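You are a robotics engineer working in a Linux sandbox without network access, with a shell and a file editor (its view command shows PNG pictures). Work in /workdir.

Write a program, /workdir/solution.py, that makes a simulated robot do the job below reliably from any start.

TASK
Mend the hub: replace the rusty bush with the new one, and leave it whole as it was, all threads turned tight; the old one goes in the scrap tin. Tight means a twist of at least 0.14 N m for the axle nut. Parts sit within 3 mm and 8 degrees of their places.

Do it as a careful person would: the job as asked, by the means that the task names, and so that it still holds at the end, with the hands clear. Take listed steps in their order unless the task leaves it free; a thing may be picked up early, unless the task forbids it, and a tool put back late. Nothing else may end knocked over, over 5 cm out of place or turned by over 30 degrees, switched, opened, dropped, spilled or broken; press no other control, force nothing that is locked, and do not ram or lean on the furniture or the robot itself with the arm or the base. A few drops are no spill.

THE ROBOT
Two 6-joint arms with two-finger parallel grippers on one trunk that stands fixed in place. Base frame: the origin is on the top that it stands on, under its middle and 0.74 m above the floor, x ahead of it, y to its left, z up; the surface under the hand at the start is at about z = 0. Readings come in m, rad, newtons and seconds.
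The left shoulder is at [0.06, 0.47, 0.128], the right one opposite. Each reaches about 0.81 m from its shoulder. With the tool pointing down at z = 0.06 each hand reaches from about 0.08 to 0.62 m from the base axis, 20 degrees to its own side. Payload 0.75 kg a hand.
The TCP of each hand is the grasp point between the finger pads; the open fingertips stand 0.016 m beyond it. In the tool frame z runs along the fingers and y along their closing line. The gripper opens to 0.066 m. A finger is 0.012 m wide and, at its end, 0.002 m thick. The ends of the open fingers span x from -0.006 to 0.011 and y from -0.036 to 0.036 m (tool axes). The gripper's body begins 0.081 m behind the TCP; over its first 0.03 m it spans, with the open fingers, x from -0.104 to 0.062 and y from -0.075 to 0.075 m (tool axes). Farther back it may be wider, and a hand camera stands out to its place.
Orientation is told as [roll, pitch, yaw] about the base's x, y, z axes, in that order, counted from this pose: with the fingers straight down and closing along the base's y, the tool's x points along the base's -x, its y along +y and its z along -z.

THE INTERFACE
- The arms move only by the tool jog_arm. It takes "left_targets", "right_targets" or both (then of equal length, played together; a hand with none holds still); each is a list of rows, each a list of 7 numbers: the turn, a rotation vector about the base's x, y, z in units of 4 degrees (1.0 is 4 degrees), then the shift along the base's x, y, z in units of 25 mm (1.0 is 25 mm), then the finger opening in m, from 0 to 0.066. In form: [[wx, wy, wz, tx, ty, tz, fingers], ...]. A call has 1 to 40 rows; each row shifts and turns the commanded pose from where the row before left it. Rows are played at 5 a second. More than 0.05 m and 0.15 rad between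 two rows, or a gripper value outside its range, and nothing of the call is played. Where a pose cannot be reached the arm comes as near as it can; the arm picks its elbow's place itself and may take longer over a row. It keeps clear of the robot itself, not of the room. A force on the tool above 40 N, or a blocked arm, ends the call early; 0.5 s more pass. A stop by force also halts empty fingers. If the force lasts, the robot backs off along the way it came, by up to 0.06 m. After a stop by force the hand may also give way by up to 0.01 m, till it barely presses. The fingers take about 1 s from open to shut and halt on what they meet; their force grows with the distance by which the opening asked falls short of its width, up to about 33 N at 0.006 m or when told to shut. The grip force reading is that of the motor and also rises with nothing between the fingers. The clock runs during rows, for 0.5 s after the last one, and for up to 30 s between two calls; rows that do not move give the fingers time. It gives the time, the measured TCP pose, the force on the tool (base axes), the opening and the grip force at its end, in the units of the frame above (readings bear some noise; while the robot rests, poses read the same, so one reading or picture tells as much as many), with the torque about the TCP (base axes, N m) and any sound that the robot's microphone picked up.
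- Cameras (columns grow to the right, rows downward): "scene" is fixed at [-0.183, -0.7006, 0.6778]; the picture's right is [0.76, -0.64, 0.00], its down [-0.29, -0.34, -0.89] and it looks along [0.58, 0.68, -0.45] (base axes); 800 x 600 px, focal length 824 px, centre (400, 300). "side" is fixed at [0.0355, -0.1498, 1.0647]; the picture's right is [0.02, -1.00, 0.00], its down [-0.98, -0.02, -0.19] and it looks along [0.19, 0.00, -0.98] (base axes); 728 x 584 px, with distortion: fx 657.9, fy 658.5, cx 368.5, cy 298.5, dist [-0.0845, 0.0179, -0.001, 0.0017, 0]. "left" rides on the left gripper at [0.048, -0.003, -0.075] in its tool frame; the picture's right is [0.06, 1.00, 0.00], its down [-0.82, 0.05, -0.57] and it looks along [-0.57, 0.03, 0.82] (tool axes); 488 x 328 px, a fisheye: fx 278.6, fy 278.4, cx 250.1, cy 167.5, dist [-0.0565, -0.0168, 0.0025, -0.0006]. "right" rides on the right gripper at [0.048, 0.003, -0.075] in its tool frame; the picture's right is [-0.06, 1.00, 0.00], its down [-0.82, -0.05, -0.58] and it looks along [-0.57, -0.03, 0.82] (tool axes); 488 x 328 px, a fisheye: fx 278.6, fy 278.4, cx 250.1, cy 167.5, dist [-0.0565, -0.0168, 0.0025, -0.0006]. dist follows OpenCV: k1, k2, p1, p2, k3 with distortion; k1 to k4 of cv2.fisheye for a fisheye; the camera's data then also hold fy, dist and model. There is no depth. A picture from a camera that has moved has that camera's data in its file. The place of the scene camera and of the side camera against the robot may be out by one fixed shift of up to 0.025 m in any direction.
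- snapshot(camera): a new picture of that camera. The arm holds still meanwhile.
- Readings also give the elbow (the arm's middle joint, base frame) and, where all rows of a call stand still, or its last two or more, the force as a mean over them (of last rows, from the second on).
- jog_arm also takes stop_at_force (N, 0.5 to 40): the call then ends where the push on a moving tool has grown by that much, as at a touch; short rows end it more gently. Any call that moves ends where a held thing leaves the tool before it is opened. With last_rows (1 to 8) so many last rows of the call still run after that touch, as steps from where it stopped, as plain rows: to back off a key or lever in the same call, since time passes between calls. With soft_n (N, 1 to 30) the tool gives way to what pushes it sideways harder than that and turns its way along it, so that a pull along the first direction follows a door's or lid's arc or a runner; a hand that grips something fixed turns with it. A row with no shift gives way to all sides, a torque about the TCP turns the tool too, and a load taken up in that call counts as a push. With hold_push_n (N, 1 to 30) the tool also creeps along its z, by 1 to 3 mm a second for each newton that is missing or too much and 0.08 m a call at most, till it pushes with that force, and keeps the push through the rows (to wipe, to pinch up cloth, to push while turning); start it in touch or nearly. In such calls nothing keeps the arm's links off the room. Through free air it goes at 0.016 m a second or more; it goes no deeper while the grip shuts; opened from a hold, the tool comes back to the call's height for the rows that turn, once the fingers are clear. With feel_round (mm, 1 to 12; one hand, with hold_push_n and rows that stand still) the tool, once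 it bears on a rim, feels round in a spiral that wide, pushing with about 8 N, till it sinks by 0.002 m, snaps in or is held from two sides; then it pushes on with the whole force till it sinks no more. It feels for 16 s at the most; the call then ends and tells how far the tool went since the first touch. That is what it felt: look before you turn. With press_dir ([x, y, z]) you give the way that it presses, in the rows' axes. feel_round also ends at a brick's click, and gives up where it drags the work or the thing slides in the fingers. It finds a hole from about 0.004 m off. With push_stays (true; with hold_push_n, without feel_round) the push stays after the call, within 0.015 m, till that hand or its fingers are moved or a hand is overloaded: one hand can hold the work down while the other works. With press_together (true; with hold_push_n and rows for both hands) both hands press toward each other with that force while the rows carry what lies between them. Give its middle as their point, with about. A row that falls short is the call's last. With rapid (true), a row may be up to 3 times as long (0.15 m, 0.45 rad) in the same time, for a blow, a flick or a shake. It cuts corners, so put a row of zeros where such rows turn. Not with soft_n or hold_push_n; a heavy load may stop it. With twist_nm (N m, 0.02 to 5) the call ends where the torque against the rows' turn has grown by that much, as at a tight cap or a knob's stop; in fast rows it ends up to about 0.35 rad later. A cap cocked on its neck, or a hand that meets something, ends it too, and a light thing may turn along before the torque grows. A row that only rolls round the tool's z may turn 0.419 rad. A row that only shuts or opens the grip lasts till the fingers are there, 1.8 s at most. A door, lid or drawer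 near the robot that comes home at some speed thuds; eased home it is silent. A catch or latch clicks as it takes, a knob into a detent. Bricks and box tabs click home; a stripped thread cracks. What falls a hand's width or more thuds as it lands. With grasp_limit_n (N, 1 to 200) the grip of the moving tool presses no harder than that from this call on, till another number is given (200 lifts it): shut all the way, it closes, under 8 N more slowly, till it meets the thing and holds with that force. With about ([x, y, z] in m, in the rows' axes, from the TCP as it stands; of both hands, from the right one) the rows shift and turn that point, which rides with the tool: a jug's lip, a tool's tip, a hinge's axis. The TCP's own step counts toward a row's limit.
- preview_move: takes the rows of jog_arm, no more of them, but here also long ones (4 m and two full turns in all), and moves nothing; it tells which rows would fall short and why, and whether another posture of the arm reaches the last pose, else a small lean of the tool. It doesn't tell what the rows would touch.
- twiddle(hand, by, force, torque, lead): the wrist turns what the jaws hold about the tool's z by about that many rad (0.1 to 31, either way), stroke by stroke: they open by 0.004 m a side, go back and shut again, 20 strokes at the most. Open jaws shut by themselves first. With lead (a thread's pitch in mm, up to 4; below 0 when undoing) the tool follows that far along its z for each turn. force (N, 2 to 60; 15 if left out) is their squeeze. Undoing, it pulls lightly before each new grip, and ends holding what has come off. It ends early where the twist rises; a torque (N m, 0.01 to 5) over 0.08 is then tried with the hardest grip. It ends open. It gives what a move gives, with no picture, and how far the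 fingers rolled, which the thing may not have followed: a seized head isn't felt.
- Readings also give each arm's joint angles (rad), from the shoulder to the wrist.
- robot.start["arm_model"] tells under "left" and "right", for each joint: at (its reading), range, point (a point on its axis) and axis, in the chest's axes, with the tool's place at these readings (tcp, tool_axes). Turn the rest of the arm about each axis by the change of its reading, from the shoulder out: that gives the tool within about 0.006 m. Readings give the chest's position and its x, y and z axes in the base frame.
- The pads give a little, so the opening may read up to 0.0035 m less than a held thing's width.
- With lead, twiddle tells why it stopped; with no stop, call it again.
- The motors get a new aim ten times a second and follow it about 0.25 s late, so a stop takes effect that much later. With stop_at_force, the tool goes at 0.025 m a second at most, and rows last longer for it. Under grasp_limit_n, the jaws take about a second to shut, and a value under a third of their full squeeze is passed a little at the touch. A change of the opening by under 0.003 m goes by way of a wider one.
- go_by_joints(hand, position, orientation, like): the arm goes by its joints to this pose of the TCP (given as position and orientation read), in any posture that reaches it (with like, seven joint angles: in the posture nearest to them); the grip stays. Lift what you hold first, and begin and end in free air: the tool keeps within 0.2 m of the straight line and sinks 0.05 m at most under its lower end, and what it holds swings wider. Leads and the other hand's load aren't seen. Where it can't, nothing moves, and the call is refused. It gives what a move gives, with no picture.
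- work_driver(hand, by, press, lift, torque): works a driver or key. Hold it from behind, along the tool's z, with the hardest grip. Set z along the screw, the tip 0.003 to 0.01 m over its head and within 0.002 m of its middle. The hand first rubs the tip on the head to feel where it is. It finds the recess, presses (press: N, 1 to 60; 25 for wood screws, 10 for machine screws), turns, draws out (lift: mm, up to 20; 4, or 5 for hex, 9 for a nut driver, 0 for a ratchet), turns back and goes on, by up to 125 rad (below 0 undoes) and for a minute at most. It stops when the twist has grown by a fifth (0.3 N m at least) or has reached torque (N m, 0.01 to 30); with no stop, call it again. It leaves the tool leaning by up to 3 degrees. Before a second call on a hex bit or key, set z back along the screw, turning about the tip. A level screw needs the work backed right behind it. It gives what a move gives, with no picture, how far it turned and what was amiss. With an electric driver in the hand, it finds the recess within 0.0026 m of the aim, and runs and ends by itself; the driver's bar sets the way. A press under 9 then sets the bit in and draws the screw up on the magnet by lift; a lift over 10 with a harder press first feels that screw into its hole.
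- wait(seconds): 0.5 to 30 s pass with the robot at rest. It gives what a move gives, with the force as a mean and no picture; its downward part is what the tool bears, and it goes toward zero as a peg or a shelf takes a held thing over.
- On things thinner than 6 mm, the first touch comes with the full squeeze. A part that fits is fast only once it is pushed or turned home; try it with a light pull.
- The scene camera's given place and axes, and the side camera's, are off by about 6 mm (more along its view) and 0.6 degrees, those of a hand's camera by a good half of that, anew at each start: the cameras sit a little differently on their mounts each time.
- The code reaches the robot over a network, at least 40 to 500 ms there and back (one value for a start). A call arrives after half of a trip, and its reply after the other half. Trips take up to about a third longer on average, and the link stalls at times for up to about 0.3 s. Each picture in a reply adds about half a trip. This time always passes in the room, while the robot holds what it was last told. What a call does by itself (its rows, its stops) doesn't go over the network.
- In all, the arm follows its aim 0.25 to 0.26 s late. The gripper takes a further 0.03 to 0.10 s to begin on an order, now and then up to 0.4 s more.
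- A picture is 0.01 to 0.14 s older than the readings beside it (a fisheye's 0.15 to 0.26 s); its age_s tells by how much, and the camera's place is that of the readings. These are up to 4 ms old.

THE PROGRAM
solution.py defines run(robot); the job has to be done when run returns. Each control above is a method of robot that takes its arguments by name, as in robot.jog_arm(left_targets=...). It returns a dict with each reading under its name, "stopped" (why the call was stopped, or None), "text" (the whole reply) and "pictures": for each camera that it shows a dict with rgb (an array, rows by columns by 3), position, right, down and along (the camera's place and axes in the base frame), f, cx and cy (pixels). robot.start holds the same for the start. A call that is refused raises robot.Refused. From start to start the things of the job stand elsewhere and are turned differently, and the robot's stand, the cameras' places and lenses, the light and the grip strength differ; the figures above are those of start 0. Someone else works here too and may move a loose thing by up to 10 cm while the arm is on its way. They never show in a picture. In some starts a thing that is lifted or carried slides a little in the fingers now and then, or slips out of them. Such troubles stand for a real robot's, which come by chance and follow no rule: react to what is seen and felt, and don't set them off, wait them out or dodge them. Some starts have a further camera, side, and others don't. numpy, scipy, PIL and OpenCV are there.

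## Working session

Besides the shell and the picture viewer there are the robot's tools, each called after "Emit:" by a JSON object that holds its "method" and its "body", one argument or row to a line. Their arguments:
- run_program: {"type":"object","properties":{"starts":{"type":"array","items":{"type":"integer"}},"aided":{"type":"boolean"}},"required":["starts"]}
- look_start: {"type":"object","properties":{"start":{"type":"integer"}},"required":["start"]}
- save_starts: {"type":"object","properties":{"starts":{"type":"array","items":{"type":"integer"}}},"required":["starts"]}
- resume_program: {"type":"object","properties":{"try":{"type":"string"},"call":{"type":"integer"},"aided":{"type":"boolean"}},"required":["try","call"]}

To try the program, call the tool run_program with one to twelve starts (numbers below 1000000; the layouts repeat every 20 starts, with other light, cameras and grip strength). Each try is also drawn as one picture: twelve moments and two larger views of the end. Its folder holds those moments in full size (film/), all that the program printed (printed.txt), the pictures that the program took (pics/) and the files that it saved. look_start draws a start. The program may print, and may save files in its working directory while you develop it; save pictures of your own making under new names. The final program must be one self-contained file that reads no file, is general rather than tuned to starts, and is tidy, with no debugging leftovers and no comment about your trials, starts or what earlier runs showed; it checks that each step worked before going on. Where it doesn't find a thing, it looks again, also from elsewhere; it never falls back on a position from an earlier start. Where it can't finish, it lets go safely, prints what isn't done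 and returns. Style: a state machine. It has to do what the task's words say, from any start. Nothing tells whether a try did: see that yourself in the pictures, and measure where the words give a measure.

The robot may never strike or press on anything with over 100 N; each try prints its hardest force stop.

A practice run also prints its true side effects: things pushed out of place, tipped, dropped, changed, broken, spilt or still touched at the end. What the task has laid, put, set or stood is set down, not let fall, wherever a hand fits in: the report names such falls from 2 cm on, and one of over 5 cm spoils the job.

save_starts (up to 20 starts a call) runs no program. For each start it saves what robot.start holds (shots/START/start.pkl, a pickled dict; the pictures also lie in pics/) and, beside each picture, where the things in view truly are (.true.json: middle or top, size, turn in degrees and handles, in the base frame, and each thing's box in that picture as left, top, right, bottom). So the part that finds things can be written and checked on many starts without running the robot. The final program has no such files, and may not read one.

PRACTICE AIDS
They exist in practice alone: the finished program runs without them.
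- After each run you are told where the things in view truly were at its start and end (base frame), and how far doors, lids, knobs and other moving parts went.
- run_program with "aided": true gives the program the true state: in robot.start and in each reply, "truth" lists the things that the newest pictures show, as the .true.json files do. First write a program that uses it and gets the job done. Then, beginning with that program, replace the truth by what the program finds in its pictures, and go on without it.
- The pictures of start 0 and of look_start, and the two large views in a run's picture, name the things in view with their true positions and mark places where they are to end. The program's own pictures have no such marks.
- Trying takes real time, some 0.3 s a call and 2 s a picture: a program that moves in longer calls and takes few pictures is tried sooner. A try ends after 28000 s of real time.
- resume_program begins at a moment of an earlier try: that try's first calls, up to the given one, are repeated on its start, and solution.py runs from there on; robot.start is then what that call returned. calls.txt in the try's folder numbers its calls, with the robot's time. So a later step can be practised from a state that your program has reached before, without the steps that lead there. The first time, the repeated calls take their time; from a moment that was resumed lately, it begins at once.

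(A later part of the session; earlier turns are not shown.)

Emit:
{"method": "resume_program", "body": {
  "try": "033_start14",
  "call": 480
}}

```text
start 14: the program ran to its end; ended at 1140 s after 110 calls; force stops 0; side effects: none; picture: runs/034_start14/film.png
truly, at the start (base frame, m): rear wheel hub middle [0.316, -0.073, 0.083], turned -99.0 degrees; bush middle [0.254, 0.079, 0.024], turned -39.0 degrees; gold sprocket middle [0.316, -0.073, 0.105], turned -99.0 degrees; axle spacer middle [0.316, -0.073, 0.132], turned -99.0 degrees; axle nut middle [0.316, -0.073, 0.144], turned -99.0 degrees; tin top [0.37, 0.212, 0.016], turned -91.0 degrees; grey job board middle [0.337, 0.028, 0.01], turned -91.0 degrees; scrap tin middle [0.37, 0.212, 0.027], turned -91.0 degrees; rear hub leaflet middle [0.594, 0.014, 0.133], turned -90.0 degrees
truly, at the end (base frame, m): rear wheel hub middle [0.317, -0.072, 0.083], turned -99.0 degrees; bush middle [0.295, -0.042, 0.09], turned 171.0 degrees; gold sprocket middle [0.317, -0.072, 0.105], turned -99.0 degrees; axle spacer middle [0.317, -0.072, 0.132], turned -98.0 degrees; axle nut middle [0.317, -0.072, 0.145], turned 121.0 degrees; rusty bush middle [0.375, 0.214, 0.028], turned -78.0 degrees; tin top [0.371, 0.212, 0.016], turned -91.0 degrees; grey job board middle [0.337, 0.028, 0.01], turned -91.0 degrees; orange t-shirt middle [0.458, 0.448, 0.044], its own corners (two of the hem, then the upper outer ends) [[0.552, 0.456, 0.003], [0.448, 0.429, 0.002], [0.539, 0.576, 0.012], [0.527, 0.388, 0.001]], the middle of its top edge [0.348, 0.479, 0.005], 12% lying open; rear hub leaflet middle [0.594, 0.014, 0.133], turned -90.0 degrees; scrap tin middle [0.371, 0.212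, 0.027], turned -91.0 degrees; brake pad carton middle [0.285, -0.48, 0.011], turned -90.0 degrees; fork seal carton middle [0.368, -0.48, 0.01], turned -90.0 degrees; spark plug carton middle [0.215, -0.48, 0.012], turned -90.0 degrees
truly, parts that move: green flat box left back ear turns from 90 (shut) to 0 (open) degrees: 0 at the start, 0 to 0 on the way, 0 at the end; green flat box left lid wing turns from 90 (shut) to 0 (open) degrees: 0 at the start, 0 to 0 on the way, 0 at the end; green flat box left side turns from 90 (shut) to 0 (open) degrees: 0 at the start, 0 to 0 on the way, 0 at the end; green flat box left front ear turns from 90 (shut) to 0 (open) degrees: -0 at the start, -0 to -0 on the way, -0 at the end; green flat box back wall turns from 90 (shut) to 0 (open) degrees: -0 at the start, -0 to -0 on the way, -0 at the end; green flat box lid turns from 90 (shut) to 0 (open) degrees: 0 at the start, 0 to 0 on the way, 0 at the end
[498] came True
[515] height -0.0009609237522007208
[531] came True
[553] height -0.0010333881793026523
[572] came True
[590] height -0.0009177365520849912
```

```bash
cd /workdir; for r in 033_start1 029_start14; do echo == $r; grep -B9 -A3 "left the tool" runs/$r/trace.txt | cut -c1-150; done; grep -l "left the tool" runs/*/trace.txt; grep -n "thud" runs/03[23]*/trace.txt | cut -c1-160
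```

```text
== 033_start1
98 snap20 l
   # hub 0.94 [-1.9  1.5 -0.2] [-0.  -0.6  0.1]
   # nut 0.91 [0.1 0.2 8.3] 33
99 217 l [339.9   5.4 164.1] [  0.1   0.1 -86.8] F [ 4 -6  0] Tz -0.01 gap 35.9    
100 219 l [337.5   3.8 165.7] [  0.1  -0.1 -86.9] F [ 10 -14   6] Tz 0.02 gap 35.9    
101 220 l [337.6   3.8 167.9] [  0.2  -0.2 -86.9] F [ 2 -6  2] Tz -0.03 gap 35.9    
102 222 l [338.3   4.8 168.4] [ -0.1  -0.2 -86.8] F [-6 10 -6] Tz 0.02 gap 35.9    
   # grip [-0.2  0.2  2.1] [-0.2  0.1  0.2]
103 224 l [339.5   4.7 170.3] [  0.1  -0.4 -86.7] F [-8 14  0] Tz 0.04 gap 18.0    
104 225 l [338.9   4.1 180. ] [  0.2  -0.7 -86.8] F [ 5 -8  6] Tz -0.03 gap 0.0  stopped in row 4 (left hand): the held thing left the tool; the comma
   # take_off_nut: the axle nut slipped out
105 227 l [339.1   3.8 174.3] [  0.1  -0.5 -86.8] F [ 3 -3 -1] Tz 0.04 gap 16.1    
106 229 l [338.8   5.5 194.9] [  0.4  -0.9 -86.8] F [-2  5 -3] Tz 0.02 gap 16.1    
== 029_start14
81 170 r [316.  -65.5 165.2] [ 0.   0.1 76.1] F [ 0  0 -1] Tz -0.01 gap 36.2    
82 snap18 r
   # hub 0.94 140 [-0.3 -1.9 -0.2] [0.4 0.2 0. ]
   # nut 0.83 [-0.1  0.2  6.4] 33
83 174 r [315.6 -65.3 162.1] [-0.1  0.2 33.1] F [ 0  0 -2] Tz -0.01 gap 36.2    
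84 176 r [316.  -64.8 164.6] [-0.1  0.2 33.1] F [4 6 1] Tz -0.01 gap 36.2    
   # grip [0.2 0.1 0.2] [-0.1  0.1 -0.3]
85 177 r [314.4 -64.9 164.8] [-0.1  0.4 33.3] F [3 6 3] Tz -0.01 gap 17.7    
86 179 r [313.6 -65.6 167.7] [-0.3  0.8 33.3] F [ -5  -9 -14] Tz -0.02 gap 17.8    
87 181 r [314.5 -64.5 178.7] [-0.2  0.6 33.3] F [1 2 2] Tz 0.01 gap 0.0  stopped in row 6 (right hand): the held thing left the tool; the commanded po
   # take_off_nut: the axle nut slipped out
88 182 r [314.6 -64.6 178.5] [-0.3  0.6 33.3] F [ 0 -1  1] Tz 0.02 gap 15.9    
89 184 r [315.  -64.1 210.3] [ 0.3 -0.4 33.6] F [4 7 3] Tz 0.0 gap 15.9    
--
346 676 r [ 367.2 -391.4   47.5] [ 0.2  0.1 10.1] F [-1  0 -1] Tz 0.09 gap 62.3    
347 678 r [ 368.7 -391.4   47.6] [ 0.1 -0.  10.2] F [-5 -2 -3] Tz -0.05 gap 62.3    
348 680 r [ 369.1 -391.6   46.8] [ 0.1 -0.4  9.7] F [ 0  0 -2] Tz -0.03 gap 62.3    
349 682 r [ 371.1 -391.2   47.1] [-0.1 -0.9 10. ] F [ 3  0 -2] Tz 0.02 gap 62.3    
350 684 r [ 370.7 -390.9   47.1] [-0.  -0.8 10.3] F [3 1 0] Tz 0.01 gap 41.4    
351 686 r [ 369.9 -391.3   53.9] [-0.1 -0.6 10.4] F [ 5  0 -4] Tz -0.05 gap 41.4    
352 688 r [ 370.5 -391.1   76.6] [-0.1 -0.7 10.4] F [ 4  1 -4] Tz -0.05 gap 41.4    
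353 snap73 r
   # in hand sprocket 0.84 [-0.5 -0.1 -0.4] [-0.8  0.2  0.4]
354 692 r [ 340.8 -175.8  176.7] [ 0.4 -0.3 41.8] F [9 8 1] Tz -0.01 gap 0.1  stopped in row 17 (right hand): the held thing left the tool; the comman
   # fit_sprocket: the sprocket slipped out
355 694 r [ 340.8 -176.8  175.9] [ 0.4 -0.6 41.7] F [8 8 2] Tz -0.04 gap 16.2    
356 696 r [ 343.6 -177.   202.5] [-0.1 -1.6 40.8] F [2 3 0] Tz 0.02 gap 16.2    
--
   # spot sprocket None
376 738 r [ 195.5 -174.   263.9] [-0.2 -0.3 65.7] F [-1 -2 -5] Tz -0.01 gap 41.2    
377 snap80 r
   # in hand sprocket 0.38 [-0.6 -2.5 -2.5] [-0.5 -2.6  0.1]
   # spot sprocket None
378 743 r [ 270.8 -427.3  264.8] [-0.1  4.9 13. ] F [-2  1 -5] Tz -0.01 gap 41.2    
379 snap81 r
   # in hand sprocket 0.3 [-2.8 -1.1 -5.9] [ 0.4 -2.2 -1.3]
   # spot sprocket None
380 749 r [193.4 -28.2 252.3] [-0.5  0.9 71.7] F [ 5 16  5] Tz 0.02 gap 0.0  stopped in row 28 (right hand): the held thing left the tool; the command
   # fit_sprocket: the sprocket slipped out
381 751 r [194.1 -29.5 252.7] [-0.8  1.1 71.4] F [ 1  4 -2] Tz 0.04 gap 16.1    
   # ===== fit_sprocket at call 381
runs/029_start14/trace.txt
runs/033_start1/trace.txt
runs/033_start14/trace.txt
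runs/033_start14/trace.txt:547:395 781 r [315.  -69.1 174.6] [ 3.1 -2.1 62.2] F [-2 -2 -3] Tz -0.02 gap 35.4   {'heard': 'thud'} 
```

```bash
cd /workdir; sed -n 17,75p runs/033_start16/trace.txt | cut -c1-210; grep -n "spot" runs/033_start16/trace.txt | head -12; grep -B8 -A4 "stopped" runs/033_start16/trace.txt | cut -c1-200 | head -40
```

```text
   # ===== find_loose_things at call 11
12 34 l [283.4 172.3 175.7] [  0.2   0.7 -53.1] F [ 2 -2 -4] Tz -0.04 gap 66.0    
13 snap4 l
14 37 l [277.  271.5 215.1] [ -0.1   0.1 -42.2] F [ 6 -5  3] Tz -0.01 gap 66.0    
15 snap5 l
   # tin [0.3152 0.2379 0.04  ] 60
16 41 l [224.3 133.1 161.7] [ -0.    0.1 -63.7] F [-2  4 -2] Tz 0.03 gap 66.0    
17 snap6 l
   # scan [0.25 0.09 0.01] [(array([0.329, 0.187, 0.03 ]), 0.31), (array([0.37 , 0.024, 0.025]), 0.26), (array([ 0.267, -0.015,  0.025]), 0.22), (array([ 0.302, -0.052,  0.035]), 0.32), (array([0.321, 0.198, 0.
18 44 l [163.3 183.7 164.4] [  0.   -0.5 -69.8] F [ 2 -5  3] Tz -0.06 gap 66.0    
19 snap7 l
   # scan [0.18 0.14 0.01] [(array([ 0.26 , -0.004,  0.033]), 0.31), (array([0.27 , 0.214, 0.03 ]), 0.24), (array([0.246, 0.198, 0.036]), 0.29), (array([0.307, 0.207, 0.032]), 0.29), (array([0.286, 0.226, 0.019
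20 50 l [280.7 399.8 249. ] [ 0.2  0.2 -0.2] F [ 6 -2  2] Tz 0.04 gap 66.0    
21 56 r [173.1 -47.7 161.6] [-0.2  0.2 75.5] F [ 0 -3 -3] Tz 0.02 gap 66.2    
22 snap8 r
   # scan [0.18 0.   0.01] [(array([ 0.307, -0.103,  0.029]), 0.51), (array([0.02 , 0.005, 0.036]), 0.22), (array([0.049, 0.008, 0.034]), 0.22), (array([ 0.265, -0.029,  0.024]), 0.31), (array([0.036, 0.013, 0.
23 62 r [ 279.9 -399.4  250.7] [ 0.1 -0.3  0.1] F [3 1 5] Tz -0.02 gap 66.2    
24 67 l [326.5 174.8 162.1] [  0.    0.2 -47.7] F [ 2 -1 -1] Tz 0.01 gap 66.0    
25 snap9 l
   # scan [0.36 0.14 0.01] [(array([0.374, 0.025, 0.024]), 0.26), (array([0.373, 0.264, 0.023]), 0.33), (array([0.505, 0.14 , 0.033]), 0.63), (array([0.455, 0.117, 0.029]), 0.39), (array([0.383, 0.003, 0.019]),
26 72 l [496.3 143.6  94. ] [  0.   -0.2 -36.7] F [0 0 1] Tz 0.02 gap 66.0    
27 snap10 l
   # recognise new bush 0.31 [-10.    3.8   7.1] [-0.1 -0.1  0. ]
28 78 l [281.2 399.4 251. ] [-0.  -0.1 -0.1] F [ 4 -3  4] Tz 0.05 gap 66.0    
29 84 r [309.9 -84.9 160.9] [ -0.2 -14.8  57.8] F [-2 -4 -3] Tz -0.05 gap 66.2    
30 snap11 r
   # scan [0.36 0.   0.01] [(array([0.366, 0.046, 0.038]), 0.51), (array([ 0.42 , -0.105,  0.038]), 0.58), (array([0.48 , 0.004, 0.025]), 0.36), (array([0.34 , 0.005, 0.033]), 0.33), (array([0.489, 0.021, 0.019
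31 89 r [ 402.  -128.1  151.5] [-0.1  0.1 45.3] F [ 0  0 -1] Tz 0.0 gap 66.2    
32 snap12 r
   # recognise new bush 0.24 [ 6.3 -6.6 -6.4] [-0. -0. -0.]
33 94 r [ 280.  -399.4  251.4] [ 0.1 -0.4  0.2] F [4 1 5] Tz 0.02 gap 66.2    
34 101 l [471.   44.6  71.2] [  0.1 -19.9 -52.8] F [-7  7 -2] Tz 0.0 gap 66.0    
35 snap13 l
   # recognise new bush 0.22 [-9.3 -2.2  6.6] [-0.1 -0.1 23.7]
36 104 l [419.1  60.7  69.6] [ -0.1 -19.8 -43.3] F [-2  2 -2] Tz -0.02 gap 66.0    
37 snap14 l
   # recognise new bush 0.19 [ -4.1 -10.4   7.2] [-0.1 -0.1  1.2]
38 110 l [168.  292.7 168.8] [ -0.2   9.6 -57.7] F [ 4 -6  2] Tz 0.02 gap 66.0    
39 snap15 l
   # scan [0.18 0.28 0.01] [(array([0.161, 0.285, 0.037]), 0.32), (array([0.202, 0.332, 0.037]), 0.36), (array([0.252, 0.209, 0.03 ]), 0.43), (array([0.257, 0.23 , 0.035]), 0.25), (array([0.178, 0.272, 0.019]),
40 117 l [126.8 261.7  68.3] [  0.2 -20.   11.3] F [ 1 -5  0] Tz 0.09 gap 66.0    
41 snap16 l
   # recognise new bush 0.95 [ 2.2 -6.2 -6.8] [-0.1  0.8 -2.8]
42 124 l [279.6 400.6 248.4] [ 0.2  0.2 -0.4] F [ 4 -1  0] Tz -0.04 gap 66.0    
43 128 r [ 241.  -346.7  251.3] [-0.1  5.5 35.1] F [-1  0 -4] Tz -0.02 gap 66.2    
44 snap17 r
   # spot sprocket [ 0.3294 -0.331   0.006 ]
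   # ===== take_off_nut at call 44
45 129 r [ 241.  -347.2  255.3] [-0.   4.6 35.1] F [-2  0 -2] Tz 0.01 gap 66.2    
46 snap18 r
   # spot axle nut [ 0.2154 -0.286   0.006 ]
47 134 r [338.3 -88.  197.1] [-0.1 -0.4 54.4] F [-6 -9 -4] Tz 0.01 gap 66.2    
48 snap19 r
   # hub 0.95 [-0.  -0.5 -1. ] [-0.2  0.2  0. ]
   # nut 0.83 [ 0.   0.  -0.5] 48
49 136 r [338.3 -87.6 198.1] [-0.1 -0.7 54.3] F [-5 -6 -2] Tz 0.01 gap 36.2    
50 139 r [348.  -69.9 176.1] [ 0.1 -0.3 48.4] F [-1 -2  1] Tz 0.0 gap 36.2    
51 snap20 r
   # hub 0.99 [-0.1  0.6  0.8] [ 0.  -0.1  0.1]
63:   # spot sprocket [ 0.3294 -0.331   0.006 ]
67:   # spot axle nut [ 0.2154 -0.286   0.006 ]
198:   # spot spacer [ 0.2124 -0.208   0.006 ]
236:   # spot sprocket None
239:   # spot sprocket None
242:   # spot sprocket None
245:   # spot sprocket None
250:   # spot sprocket None
253:   # spot sprocket None
256:   # spot sprocket None
259:   # spot sprocket None
264:   # spot sprocket None
124 276 r [ 215.3 -285.4   31.3] [-0.6  0.4 50.7] F [ 0  1 -1] Tz 0.04 gap 18.1    
125 278 r [ 215.7 -285.6   28.4] [-0.6  0.5 50.4] F [ 1  0 -2] Tz 0.05 gap 18.1    
126 280 r [ 215.7 -285.5   25.1] [-0.6  0.3 50.5] F [ 3  2 -2] Tz 0.02 gap 18.1    
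127 281 r [ 215.5 -285.7   21.9] [-0.6  0.5 50.5] F [ 1  1 -2] Tz 0.06 gap 18.1    
128 283 r [ 215.1 -285.5   19. ] [-0.6  0.3 50.6] F [ 1  2 -2] Tz 0.05 gap 18.1    
129 284 r [ 215.3 -285.4   17.8] [-0.6  0.2 50.7] F [-5 -3  5] Tz 0.05 gap 18.1    
130 286 r [ 215.5 -284.9   16.1] [-0.6  0.2 50.7] F [-6 -6 15] Tz 0.11 gap 18.1    
131 288 r [ 215.9 -284.4   14.6] [-0.6 -0.1 50.7] F [-5 -4 19] Tz 0.12 gap 18.1    
132 290 r [ 215.9 -284.3   14.7] [-0.6 -0.1 50.7] F [-2 -2  0] Tz 0.0 gap 18.1  stopped in row 6 (right hand): the force on the tool passed its limit at 40 N (the reading {'stopped in row 6 (right han
133 291 r [ 215.8 -284.1   15.8] [-0.5 -0.2 50.6] F [ 0  0 -1] Tz 0.0 gap 18.1    
   # lowered [ 0.5  1.9 -7.2] [ 0.6 -0.5  0.2]
134 292 r [ 215.8 -284.3   15.8] [-0.5 -0.1 50.6] F [-1  0 -1] Tz 0.0 gap 34.8    
135 294 r [ 215.7 -283.9   37.6] [-0.6 -0.  50.5] F [3 2 1] Tz 0.06 gap 34.8    
```

```bash
cd /workdir; grep -B14 -A6 "stopped in.*force\|stopped.* N" runs/033_start3/trace.txt | cut -c1-200 | head -40; awk '/===== scrap/,/===== fit_new/' runs/033_start0/trace.txt | cut -c1-140
```

```text
176 snap37 r
   # in hand sprocket 0.92 [ 0.  -0.   0.1] [-0.  0. -0.]
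177 344 r [ 264.3 -308.1   68.1] [-0.   0.3 40.1] F [ 0  1 -2] Tz 0.03 gap 41.2    
178 346 r [ 263.3 -309.7   62.8] [-0.1  1.  40. ] F [ 0  0 -6] Tz -0.03 gap 41.2    
179 348 r [ 263.8 -309.2   60.8] [-0.2  0.4 40. ] F [ 2  0 -4] Tz -0.02 gap 41.2    
180 349 r [ 263.2 -308.4   58.7] [-0.2  0.7 40. ] F [ 0  1 -2] Tz 0.0 gap 41.2    
181 351 r [ 263.4 -308.    54.8] [ 0.1  0.8 40.2] F [ 5  4 -3] Tz -0.01 gap 41.2    
182 352 r [ 264.8 -308.    53.3] [-0.2  0.2 40.2] F [ 3  2 -2] Tz -0.03 gap 41.2    
183 354 r [ 262.8 -308.7   48.6] [ 0.1  0.7 40.2] F [ 1  1 -4] Tz 0.03 gap 41.2    
184 356 r [ 263.1 -308.9   47.2] [-0.1  0.7 40.4] F [5 2 1] Tz 0.01 gap 41.2    
185 357 r [ 263.6 -308.5   46.9] [-0.   0.6 40.1] F [2 0 7] Tz -0.05 gap 41.2    
186 359 r [ 263.9 -308.1   45.3] [-0.1  0.3 39.5] F [-2 -3 15] Tz -0.06 gap 41.2    
187 361 r [ 265.1 -307.5   42.3] [-0.2 -0.2 39.2] F [-4 -2  9] Tz -0.15 gap 41.2    
188 363 r [ 265.5 -307.    40.2] [-0.2 -0.4 39.2] F [-6 -4 18] Tz -0.2 gap 41.2    
189 364 r [ 265.5 -306.9   40.3] [-0.2 -0.4 39.2] F [-3 -3  1] Tz -0.06 gap 41.2  stopped in row 6 (right hand): the force on the tool passed its limit at 44 N (the reading {'stopped in row 6 (right h
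190 366 r [ 265.2 -307.3   40.5] [-0.2 -0.2 39.2] F [ 3  2 -2] Tz -0.03 gap 41.2    
   # lowered [  1.1   0.8 -12.6] [ 0.2 -0.5 -0.9]
191 367 r [ 265.2 -307.3   40.5] [-0.3 -0.2 39.2] F [ 2  2 -1] Tz -0.02 gap 58.3    
192 369 r [ 265.4 -307.5   61.5] [-0.4 -0.3 39.3] F [-1 -1  0] Tz -0.08 gap 58.3    
193 snap38 r
   # recognise sprocket 0.93 [-1.7 -1.4  7.1] [ 0.  -0.1  1.5]
   # ===== scrap_rusty_bush at call 185
186 365 l [160.5 144.6 172.7] [ -0.1   0.6 -72.7] F [ 2 -3 -2] Tz 0.05 gap 37.6    
187 snap40 l
188 368 l [142.2 160.3 209.3] [  0.2   0.1 -75.7] F [ 2 -3  2] Tz 0.01 gap 37.6    
189 snap41 l
   # tin [0.151  0.1112 0.04  ] 90
190 373 l [339.1  73.1 188.7] [ -0.1  -0.2 -55.1] F [-9 12 -6] Tz 0.02 gap 37.6    
191 snap42 l
   # hub 0.91 [-0.3  0.5 -0. ] [-0.  -0.1  0.2]
192 375 l [339.9  72.6 189.5] [ -0.   -0.1 -55.3] F [-9 12 -4] Tz 0.0 gap 45.7    
193 378 l [334.3  87.6 124.1] [ -0.1   0.1 -53.4] F [ 0  0 -1] Tz 0.0 gap 45.7    
194 snap43 l
   # hub 0.87 [ 0.4 -0.3 -1.4] [-0.2 -0.  -0.3]
195 380 l [335.8  88.3 106.9] [  0.1   0.1 -53.6] F [ 6 -8  2] Tz -0.01 gap 45.7    
196 382 l [334.2  89.3 109.1] [ -0.1   0.8 -53.4] F [-2  2 -1] Tz 0.01 gap 45.7    
197 383 l [334.6  89.4 109.2] [ -0.1   0.7 -53.5] F [-2  2  0] Tz 0.01 gap 24.5    
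198 385 l [334.7  89.7 116.9] [ -0.1   1.2 -53.5] F [ 4 -6  0] Tz -0.01 gap 24.5    
   # lift 2.3 [3.9, -5.8, -0.2]
199 387 l [335.2  89.  137.3] [ -0.1   1.1 -53.4] F [ 5 -6  1] Tz -0.03 gap 24.5    
   # lift 2.9 [5.3, -6.0, 0.6]
200 snap44 l
   # in hand rusty bush 0.68 [ 0.8 -1.1 -2. ] [ 0.5  0.1 -0. ]
201 392 l [153.6 107.6 189.7] [  0.    0.2 -75.9] F [ 1 -7  1] Tz 0.05 gap 24.5    
202 snap45 l
   # in hand rusty bush 0.92 [-0.4  1.7  2.5] [0.2 0.8 0. ]
203 395 l [183.4 137.8 191.3] [  0.   -0.2 -70. ] F [ 3 -8  3] Tz -0.02 gap 24.5    
204 snap46 l
   # in hand rusty bush 0.85 [ 0.9 -2.  -3.6] [-0.1  0.5 -0. ]
205 398 l [154.5 107.2 223.5] [  0.    0.3 -75.6] F [-2  8 -6] Tz 0.01 gap 24.5    
206 snap47 l
   # in hand rusty bush 0.88 [-0.7  2.   3.5] [ 0.1  0.2 -0. ]
   # tin [0.1493 0.1035 0.04  ] 90
207 402 l [149.4  98.6  96.7] [  1.   -0.3 -80. ] F [ 2 -7 -2] Tz -0.02 gap 24.5    
208 snap48 l
   # in hand rusty bush 0.76 [ 0.5 -2.  -3.5] [ 0.1  0.  -0. ]
   # tin under 1.0
209 404 l [150.3 103.4  68. ] [  1.1  -0.3 -80.2] F [ 0  1 -1] Tz 0.02 gap 24.5    
210 snap49 l
   # in hand rusty bush 0.9 [-0.6  2.3  4.3] [-1.1 -1.3  0. ]
211 406 l [149.4 101.9  64. ] [ -0.1   1.  -80.4] F [-1  4 -2] Tz 0.03 gap 24.5    
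212 407 l [150.1  99.9  62.3] [ -0.1   0.7 -80.4] F [ 1 -5  1] Tz -0.03 gap 24.5    
213 409 l [148.8 101.1  57. ] [  0.1   0.9 -80.3] F [ 0  0 -1] Tz 0.0 gap 24.5    
214 411 l [148.8 100.3  54.2] [ -0.1   1.  -80.1] F [-1  2 -2] Tz -0.03 gap 24.5    
215 412 l [149.5  98.9  54.4] [  0.1   0.6 -80.3] F [-1  1 -2] Tz 0.0 gap 24.5    
216 414 l [149.8  98.7  49.6] [  0.2   0.9 -80. ] F [ 2 -6  0] Tz 0.04 gap 24.5    
217 416 l [149.4 100.7  45.8] [  0.    0.7 -80.2] F [ 0 -2 -2] Tz -0.04 gap 24.5    
218 417 l [149.7 100.5  44. ] [  0.    0.8 -80.3] F [ 2 -2  0] Tz 0.05 gap 24.5    
219 419 l [149.4 101.   41.8] [  0.1   0.8 -79.9] F [0 2 6] Tz 0.08 gap 24.6    
220 420 l [149.8 100.1  41.1] [  0.1   0.5 -80. ] F [0 2 8] Tz 0.06 gap 24.6    
221 422 l [149.9  99.5  40.1] [  0.1   0.1 -80.2] F [-1  2 13] Tz 0.02 gap 24.7    
222 424 l [150.2  97.9  40.4] [  0.1  -0.3 -80.3] F [ 1 -7  0] Tz 0.03 gap 24.7    
   # lowered [ 0.4 -2.6 -1.5] [-1.2 -0.3 -0.2]
223 425 l [150.2  98.4  40.4] [  0.1  -0.2 -80.4] F [ 0  1 -1] Tz -0.01 gap 41.7    
224 427 l [150.  100.2  61.1] [  0.2  -0.1 -80.3] F [-1  6 -2] Tz 0.03 gap 41.7    
225 431 l [140.1 152.8 175.7] [  0.2  -0.4 -76.4] F [ 2 -8  3] Tz 0.0 gap 41.7    
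226 snap50 l
   # tin [0.1502 0.1149 0.04  ] 90
   # ===== fit_new_bush at call 226
```

```bash
cd /workdir && ls && wc -l src/*.py && cat build.sh && cat src/a_base.py
```

```text
build.sh
cam.py
e.py
e_survey.py
ed.py
geo.py
lib0.py
mont.py
old
pics
plot.py
runs
shots
sm.py
solution.py
src
start0
t.py
t2.py
t3.py
t4.py
t5.py
t6.py
tl.py
v
x_cal.py
x_t.py
  127 src/a_base.py
  144 src/b_cam.py
  257 src/c_models.py
  265 src/c_parts.py
  240 src/d_arm.py
   85 src/dev.py
  143 src/e_bench.py
  337 src/f_hands.py
  269 src/g_job.py
 1867 total
cd /workdir
cat src/[a-g]_*.py src/dev.py > solution.py
[ -n "$1" ] && echo "RESUME = $1" >> solution.py
[ -n "$2" ] && cat $2 >> solution.py
python3 -c "import solution"
from functools import cached_property

import cv2
import numpy as np
from scipy.optimize import least_squares
from scipy.spatial.transform import Rotation

MM = 1e-3
DEG = np.pi / 180
UP = np.array([0.0, 0.0, 1.0])
FINGERS_DOWN = np.diag([-1.0, 1.0, -1.0])
OPEN = 0.066
TIP = 0.016
HOVER = 0.007
ROLL = 2.75
LINE = 2
SURE = 0.6
PITCH = 0.00125


def unit(v):
    return v / (np.linalg.norm(v, axis=-1, keepdims=True) + 1e-12)


def turn(vector):
    return cv2.Rodrigues(np.asarray(vector, float))[0]


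def turn_vector(R):
    return Rotation.from_matrix(R).as_rotvec()


def about_z(angle):
    return turn(UP * angle)


def wrap(angle, period=2 * np.pi):
    return (angle + period / 2) % period - period / 2


def heading(v):
    return float(np.arctan2(v[1], v[0]))


def toward(angle):
    return np.array([np.cos(angle), np.sin(angle), 0.0])


def at_height(p, z):
    return np.array([p[0], p[1], z])


def apart(a, b):
    return float(np.hypot(a[0] - b[0], a[1] - b[1]))


def tool_axes(yaw, lean=0.0):
    """Tool axes with the camera looking toward yaw and the fingers leaning that way."""
    return about_z(yaw) @ turn([0, -lean, 0]) @ FINGERS_DOWN


class Setback(Exception):
    """A step did not work out."""


class Kinematics:
    """The six moving joints of one arm, from the model that the robot gives."""

    def __init__(self, start, name):
        model = start['arm_model'][name]
        chest, axes = np.array(start['chest position']), np.array(start['chest axes']).T
        self.used = [i for i, (lo, hi) in enumerate(model['range']) if hi > lo]
        self.at = np.array(model['at'])[self.used]
        self.points = np.array(model['point'])[self.used] @ axes.T + chest
        self.axes = unit(np.array(model['axis'])[self.used] @ axes.T)
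        self.tcp = axes @ model['tcp'] + chest
        self.tool = axes @ Rotation.from_matrix(np.array(model['tool_axes']).T).as_matrix()
        self.shoulder, elbow, wrist = self.points[[1, 2, 4]]
        upper, fore = elbow - self.shoulder, wrist - elbow
        self.hand = np.linalg.norm(self.tcp - wrist)
        self.span = np.linalg.norm(upper) + np.linalg.norm(fore)
        self.straight = self.at[2] - np.arctan2(np.cross(upper, fore) @ self.axes[2], upper @ fore)
        self.facing = heading(wrist - self.shoulder)
        self.roll_sign = np.sign(self.axes[5] @ self.tool[:, 2])
        self.low, self.high = (np.array(model['range'])[self.used] + [0.17, -0.17]).T
        self.low[2], self.low[4] = self.straight + 0.2, 0.3

    def forward(self, q):
        """TCP, tool axes and Jacobian (shift over turn)."""
        R, t = np.eye(3), np.zeros(3)
        points, axes = [], []
        for point, axis, angle in zip(self.points, self.axes, q - self.at):
            points.append(R @ point + t)
            axes.append(R @ axis)
            R = R @ turn(axis * angle)
            t = points[-1] - R @ point
        p = R @ self.tcp + t
        return p, R @ self.tool, np.vstack([np.cross(axes, p - np.array(points)).T, np.array(axes).T])

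    def error(self, q, p, R):
        now, axes, J = self.forward(q)
        return np.r_[p - now, turn_vector(R @ axes.T)], J

    def inverse(self, p, R, q=None):
        """The joints for a pose, near q or else with the elbow up; None if there are none."""
        if self.stretch(p, R) >= 1:
            return None
        fresh = q is None
        if fresh:
            swing = wrap(self.bearing(p - R[:, 2] * self.hand) - self.facing) * self.axes[0, 2]
            q = np.array([self.at[0] + swing, 0, 1.4, 0, 1.5, 0])
            q[5] = self.roll_sign * heading(self.forward(q)[1].T @ R[:, 0])
        for _ in range(60):
            error, J = self.error(q, p, R)
            if np.abs(error).max() < 1e-6:
                return np.r_[q[:5], wrap(q[5])] if fresh else q
            step = np.linalg.solve(J.T @ J + 1e-7 * np.eye(6), J.T @ error)
            q = q + step * min(1.0, 0.25 / np.abs(step).max())
            q[2] = max(q[2], self.straight + 0.01)
        return None

    def stretch(self, p, R):
        """Distance from shoulder to wrist as a share of the straight arm."""
        return np.linalg.norm(p - R[:, 2] * self.hand - self.shoulder) / self.span

    def bearing(self, p):
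        return heading(p - self.shoulder)
```

```bash
cd /workdir && cat src/d_arm.py
```

```text
BODY = np.array([(x, y, z) for x in np.linspace(-0.11, 0.068, 15) for y in np.linspace(-0.08, 0.08, 13) for z in (-0.076, -0.111)]
                + [(x, y, z) for x, z in ((0.05, -0.068), (0.066, -0.06), (0.08, -0.08)) for y in np.linspace(-0.021, 0.021, 5)])


def hand_points(opening):
    """Points on the fingers, the gripper's body and its camera, in tool axes."""
    fingers = [(x, side * (opening / 2 + y), TIP - h) for h in np.linspace(0, 0.09, 16) for side in (-1, 1)
               for x in np.linspace(-0.002 - 0.29 * h, 0.009 + 0.21 * h, 6) for y in (0.065 * h, 0.002 + 0.39 * h)]
    return np.vstack([fingers, BODY])


class Arm:
    """One arm. Poses given to it and told by it are true ones: its readings, corrected by what its camera sees.

    Each joint sags under the arm's weight and sticks within a band round its command. The arm keeps track of the
    commanded pose (aim) and leads each joint by its sag, by its friction and by a bias that it learns as it moves.
    """

    FRICTION = np.array([0.002, 0.0115, 0.006, 0.003, 0.003, 0.003])

    def __init__(self, rig, name):
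        self.rig, self.name = rig, name
        self.kin = Kinematics(rig.state, name)
        self.side = np.sign(self.kin.shoulder[1])
        self.home = Fit([0.28, 0.4 * self.side, 0.25], tool_axes(0))
        self.offsets, self.shift, self.bias = np.zeros(6), np.zeros(3), np.zeros(6)
        self.opening = OPEN
        self.aim = self.read()
        self.part = self.hold = None
        self.update()
        view = View(rig.state['pictures'][name])
        self.mount = fit_mount(view, self.aim.inverse() @ Fit(view.p, view.R), self.gap)

    def value(self, key):
        return self.rig.state[self.name + '_' + key]

    def read(self):
        return Fit(self.value('position'), Rotation.from_euler('xyz', self.value('orientation')).as_matrix() @ FINGERS_DOWN)

    def update(self):
        """Joints and true pose from the newest readings."""
        q, read = np.array(self.value('joint angles'))[self.kin.used], self.read()
        error, J = self.kin.error(q, read.p, read.R)
        weighted = J.T * [30, 30, 30, 1, 1, 1]
        self.q = q + np.linalg.solve(weighted @ J + np.eye(6), weighted @ error)
        self.tool = self.pose(self.q)
        self.gap = self.value('finger_gap')

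    def pose(self, q):
        p, R, _ = self.kin.forward(q + self.offsets)
        return Fit(p + self.shift, R)

    def joints(self, pose, near=None):
        """The joint readings for a true pose; None if it is out of reach."""
        q = self.kin.inverse(pose.p - self.shift, pose.R, None if near is None else near + self.offsets)
        if q is not None and np.all((q - self.offsets > self.kin.low) & (q - self.offsets < self.kin.high)):
            return q - self.offsets
        return None

    def stretch(self, pose):
        return self.kin.stretch(pose.p - self.shift, pose.R)

    def within_reach(self, pose, stretch=0.975):
        """The pose, leaning outward about its fingertips as far as it takes to reach it."""
        axis = np.cross(toward(self.kin.bearing(pose.p)), UP)
        tip = pose.place(UP * TIP)
        for lean in np.arange(0, 45, 0.5) * DEG:
            R = turn(axis * lean) @ pose.R
            leaning = Fit(tip - R[:, 2] * TIP, R)
            if self.stretch(leaning) <= stretch:
                break
        return leaning

    def points(self):
        """Points on the hand and on what it holds, in tool axes."""
        if self.part:
            return np.vstack([hand_points(self.part.width), self.hold.place(self.part.hull())])
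        return hand_points(self.opening)

    def look(self):
        """A new picture, with the camera where it truly is as far as known, and the fingers masked."""
        view = View(self.rig.call('snapshot', camera=self.name)['pictures'][self.name])
        self.register(view)
        view.clear &= ~finger_mask(view, self.tool, self.gap)
        return view

    def register(self, view):
        camera = self.tool @ self.mount
        view.p, view.R = camera.p, camera.R

    def correct(self, seen, true):
        """Take over the correction under which a thing seen at one pose lies at its true pose."""
        tool = true @ seen.inverse() @ self.tool
        for _ in range(3):
            error, J = self.kin.error(self.q + self.offsets, tool.p, tool.R)
            spread = J[3:].T * np.array([1, 1, 0.3, 1, 1, 1])[:, None]
            self.offsets = self.offsets + spread @ np.linalg.solve(J[3:] @ spread, error[3:])
        self.shift = tool.p - self.kin.forward(self.q + self.offsets)[0]
        self.update()

    def play(self, poses, step=0.145, **options):
        """Command these poses (as read, not corrected) in rows that turn by step at most; tells whether all were played."""
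        way = [self.aim]
        for pose in poses:
            last = way[-1]
            swing, shift = turn_vector(pose.R @ last.R.T), pose.p - last.p
            count = int(max(np.linalg.norm(swing) / step, np.linalg.norm(shift) / 0.045)) + 1
            way += [Fit(last.p + shift * share, turn(swing * share) @ last.R) for share in np.arange(1, count + 1) / count]
        for first in range(0, len(way) - 1, 40):
            chain = way[first:first + 41]
            rows = [np.r_[turn_vector(b.R @ a.R.T) / (4 * DEG), (b.p - a.p) / 0.025, self.opening].tolist()
                    for a, b in zip(chain, chain[1:])]
            reply = self.rig.call('jog_arm', **{self.name + '_targets': rows}, **options)
            short = bool(reply['stopped']) or 'out of reach' in reply['text']
            self.aim = self.command(self.q) if short else chain[-1]
            if self.part and not self.holds(self.part):
                raise Setback(f'the {self.part.name} slipped out')
            if short:
                return False
        return True

    def holds(self, part):
        return self.gap > part.width - 0.005

    def go_home(self):
        """Go by the joints, which makes the commanded pose known."""
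        angles = Rotation.from_matrix(self.home.R @ FINGERS_DOWN).as_euler('xyz')
        self.rig.call('go_by_joints', hand=self.name, position=self.home.p.tolist(), orientation=angles.tolist())
        self.aim = self.home

    def sag(self, q):
        p, R, _ = self.kin.forward(q)
        return np.array([0, 0.0025 - 0.043 * apart(p - 0.12 * R[:, 2], self.kin.shoulder), -0.008, 0, 0, 0]) + self.bias

    def command(self, q, lead=0):
        """The commanded pose under which the joints come to these readings."""
        return Fit(*self.kin.forward(q + self.sag(q) + lead)[:2])

    def slack(self):
        """How far the joints' friction can keep the tool from its height."""
        return max(self.FRICTION[1] * apart(self.tool.p, self.kin.shoulder), 0.005)

    def follow(self, path, free=True):
        """Run through these joint readings, each joint led by its friction, and leave each in the middle of its band."""
        steps = np.diff(np.vstack([self.q, path]), axis=0)
        leads = np.sign(steps) * (np.abs(steps).sum(0) > 0.001) * self.FRICTION
        commands = [(self.q, leads[0]), *zip(path, leads)] + [(path[-1], leads[-1])] * 2 + [(path[-1], 0)]
        if not self.play([self.command(q, lead) for q, lead in commands]) and free:
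            raise Setback(f'the {self.name} arm was stopped')
        if free:
            self.learn((path[-1] - self.q) * (leads[-1] != 0))

    def learn(self, miss):
        """Put a miss of the joints down partly to their bias, partly to an error in the aim."""
        causes = np.hstack([np.eye(6), 0.25 * np.linalg.pinv(self.kin.forward(self.q)[2])[:, :3]])
        step = 0.3 * np.linalg.pinv(causes) @ miss
        self.bias = np.clip(self.bias + step[:6], -0.02, 0.02)
        self.aim = self.aim.shifted(-0.25 * step[6:])

    def line(self, q, pose, speed):
        """Joint readings along the straight line from q to a pose, about speed apart."""
        goal = self.joints(pose)
        if goal is None:
            raise Setback(f'the {self.name} arm cannot reach {np.round(pose.p, 3)}')
        first, swing = self.pose(q).p, np.abs(goal - q)
        count = int(max(np.linalg.norm(pose.p - first) / speed, swing.sum() / 0.2, swing.max() / 0.1)) + 1
        path = []
        for share in np.arange(1, count + 1) / count:
            between = q + (goal - q) * share
            straight = self.joints(Fit(first + (pose.p - first) * share, self.pose(between).R), between)
            path.append(between if straight is None else straight)
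        return path

    def move(self, *poses, speed=0.025, free=True):
        path = [self.q]
        for pose in poses:
            path += self.line(path[-1], pose, speed)
        self.follow(np.array(path[1:]), free)

    def nudge(self, pose):
        """A small correction that leaves the stiff shoulder alone and lets the tool tip a little instead."""
        error, J = self.kin.error(self.q + self.offsets, pose.p - self.shift, pose.R)
        weight = np.array([1, 1, 1, 0.03, 0.03, 0.05])
        J[:, 1] = 0
        self.follow((self.q + np.linalg.lstsq(J * weight[:, None], error * weight, rcond=1e-6)[0])[None])

    def rise(self, height):
        self.move(self.within_reach(self.tool.shifted(UP * height)), speed=0.01, free=False)

    def near(self, pose, within):
        return (apart(self.tool.p, pose.p) < within and abs(self.tool.p[2] - pose.p[2]) < 1.5 * within
                and np.linalg.norm(turn_vector(pose.R @ self.tool.R.T)) < 1.5 * DEG)

    def settle(self, pose, within=0.8 * MM, tries=5):
        for _ in range(tries):
            if self.near(pose, within):
                return
            if self.near(pose, 2.5 * MM):
                self.nudge(pose)
            else:
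                self.move(pose, speed=0.015)

    @property
    def rolled(self):
        """The last joint's angle, anticlockwise from above."""
        return -self.kin.roll_sign * self.q[5]

    @property
    def twist(self):
        """The torque with which the tool turns its hold clockwise from above."""
        return -float(self.read().R[:, 2] @ self.value('torque'))

    def roll(self, angle, step=0.4, **options):
        """Turn the last joint alone, anticlockwise from above; tells whether it went all the way."""
        return self.play([Fit(self.aim.p, self.aim.R @ about_z(-angle * share)) for share in (0.5, 1)], step, **options)

    def fingers(self, opening):
        self.opening = float(np.clip(opening, 0, OPEN))
        self.play([self.aim] * 2)


class Rig:
    """The robot with its newest readings."""

    def __init__(self, robot):
        self.robot = robot
        self.state = dict(robot.start)
        self.left, self.right = Arm(self, 'left'), Arm(self, 'right')

    def call(self, control, **arguments):
        try:
            reply = getattr(self.robot, control)(**arguments)
        except self.robot.Refused as refusal:
            raise Setback(f'{control} was refused: {refusal}') from refusal
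        self.state.update(reply)
        self.left.update()
        self.right.update()
        return reply
```

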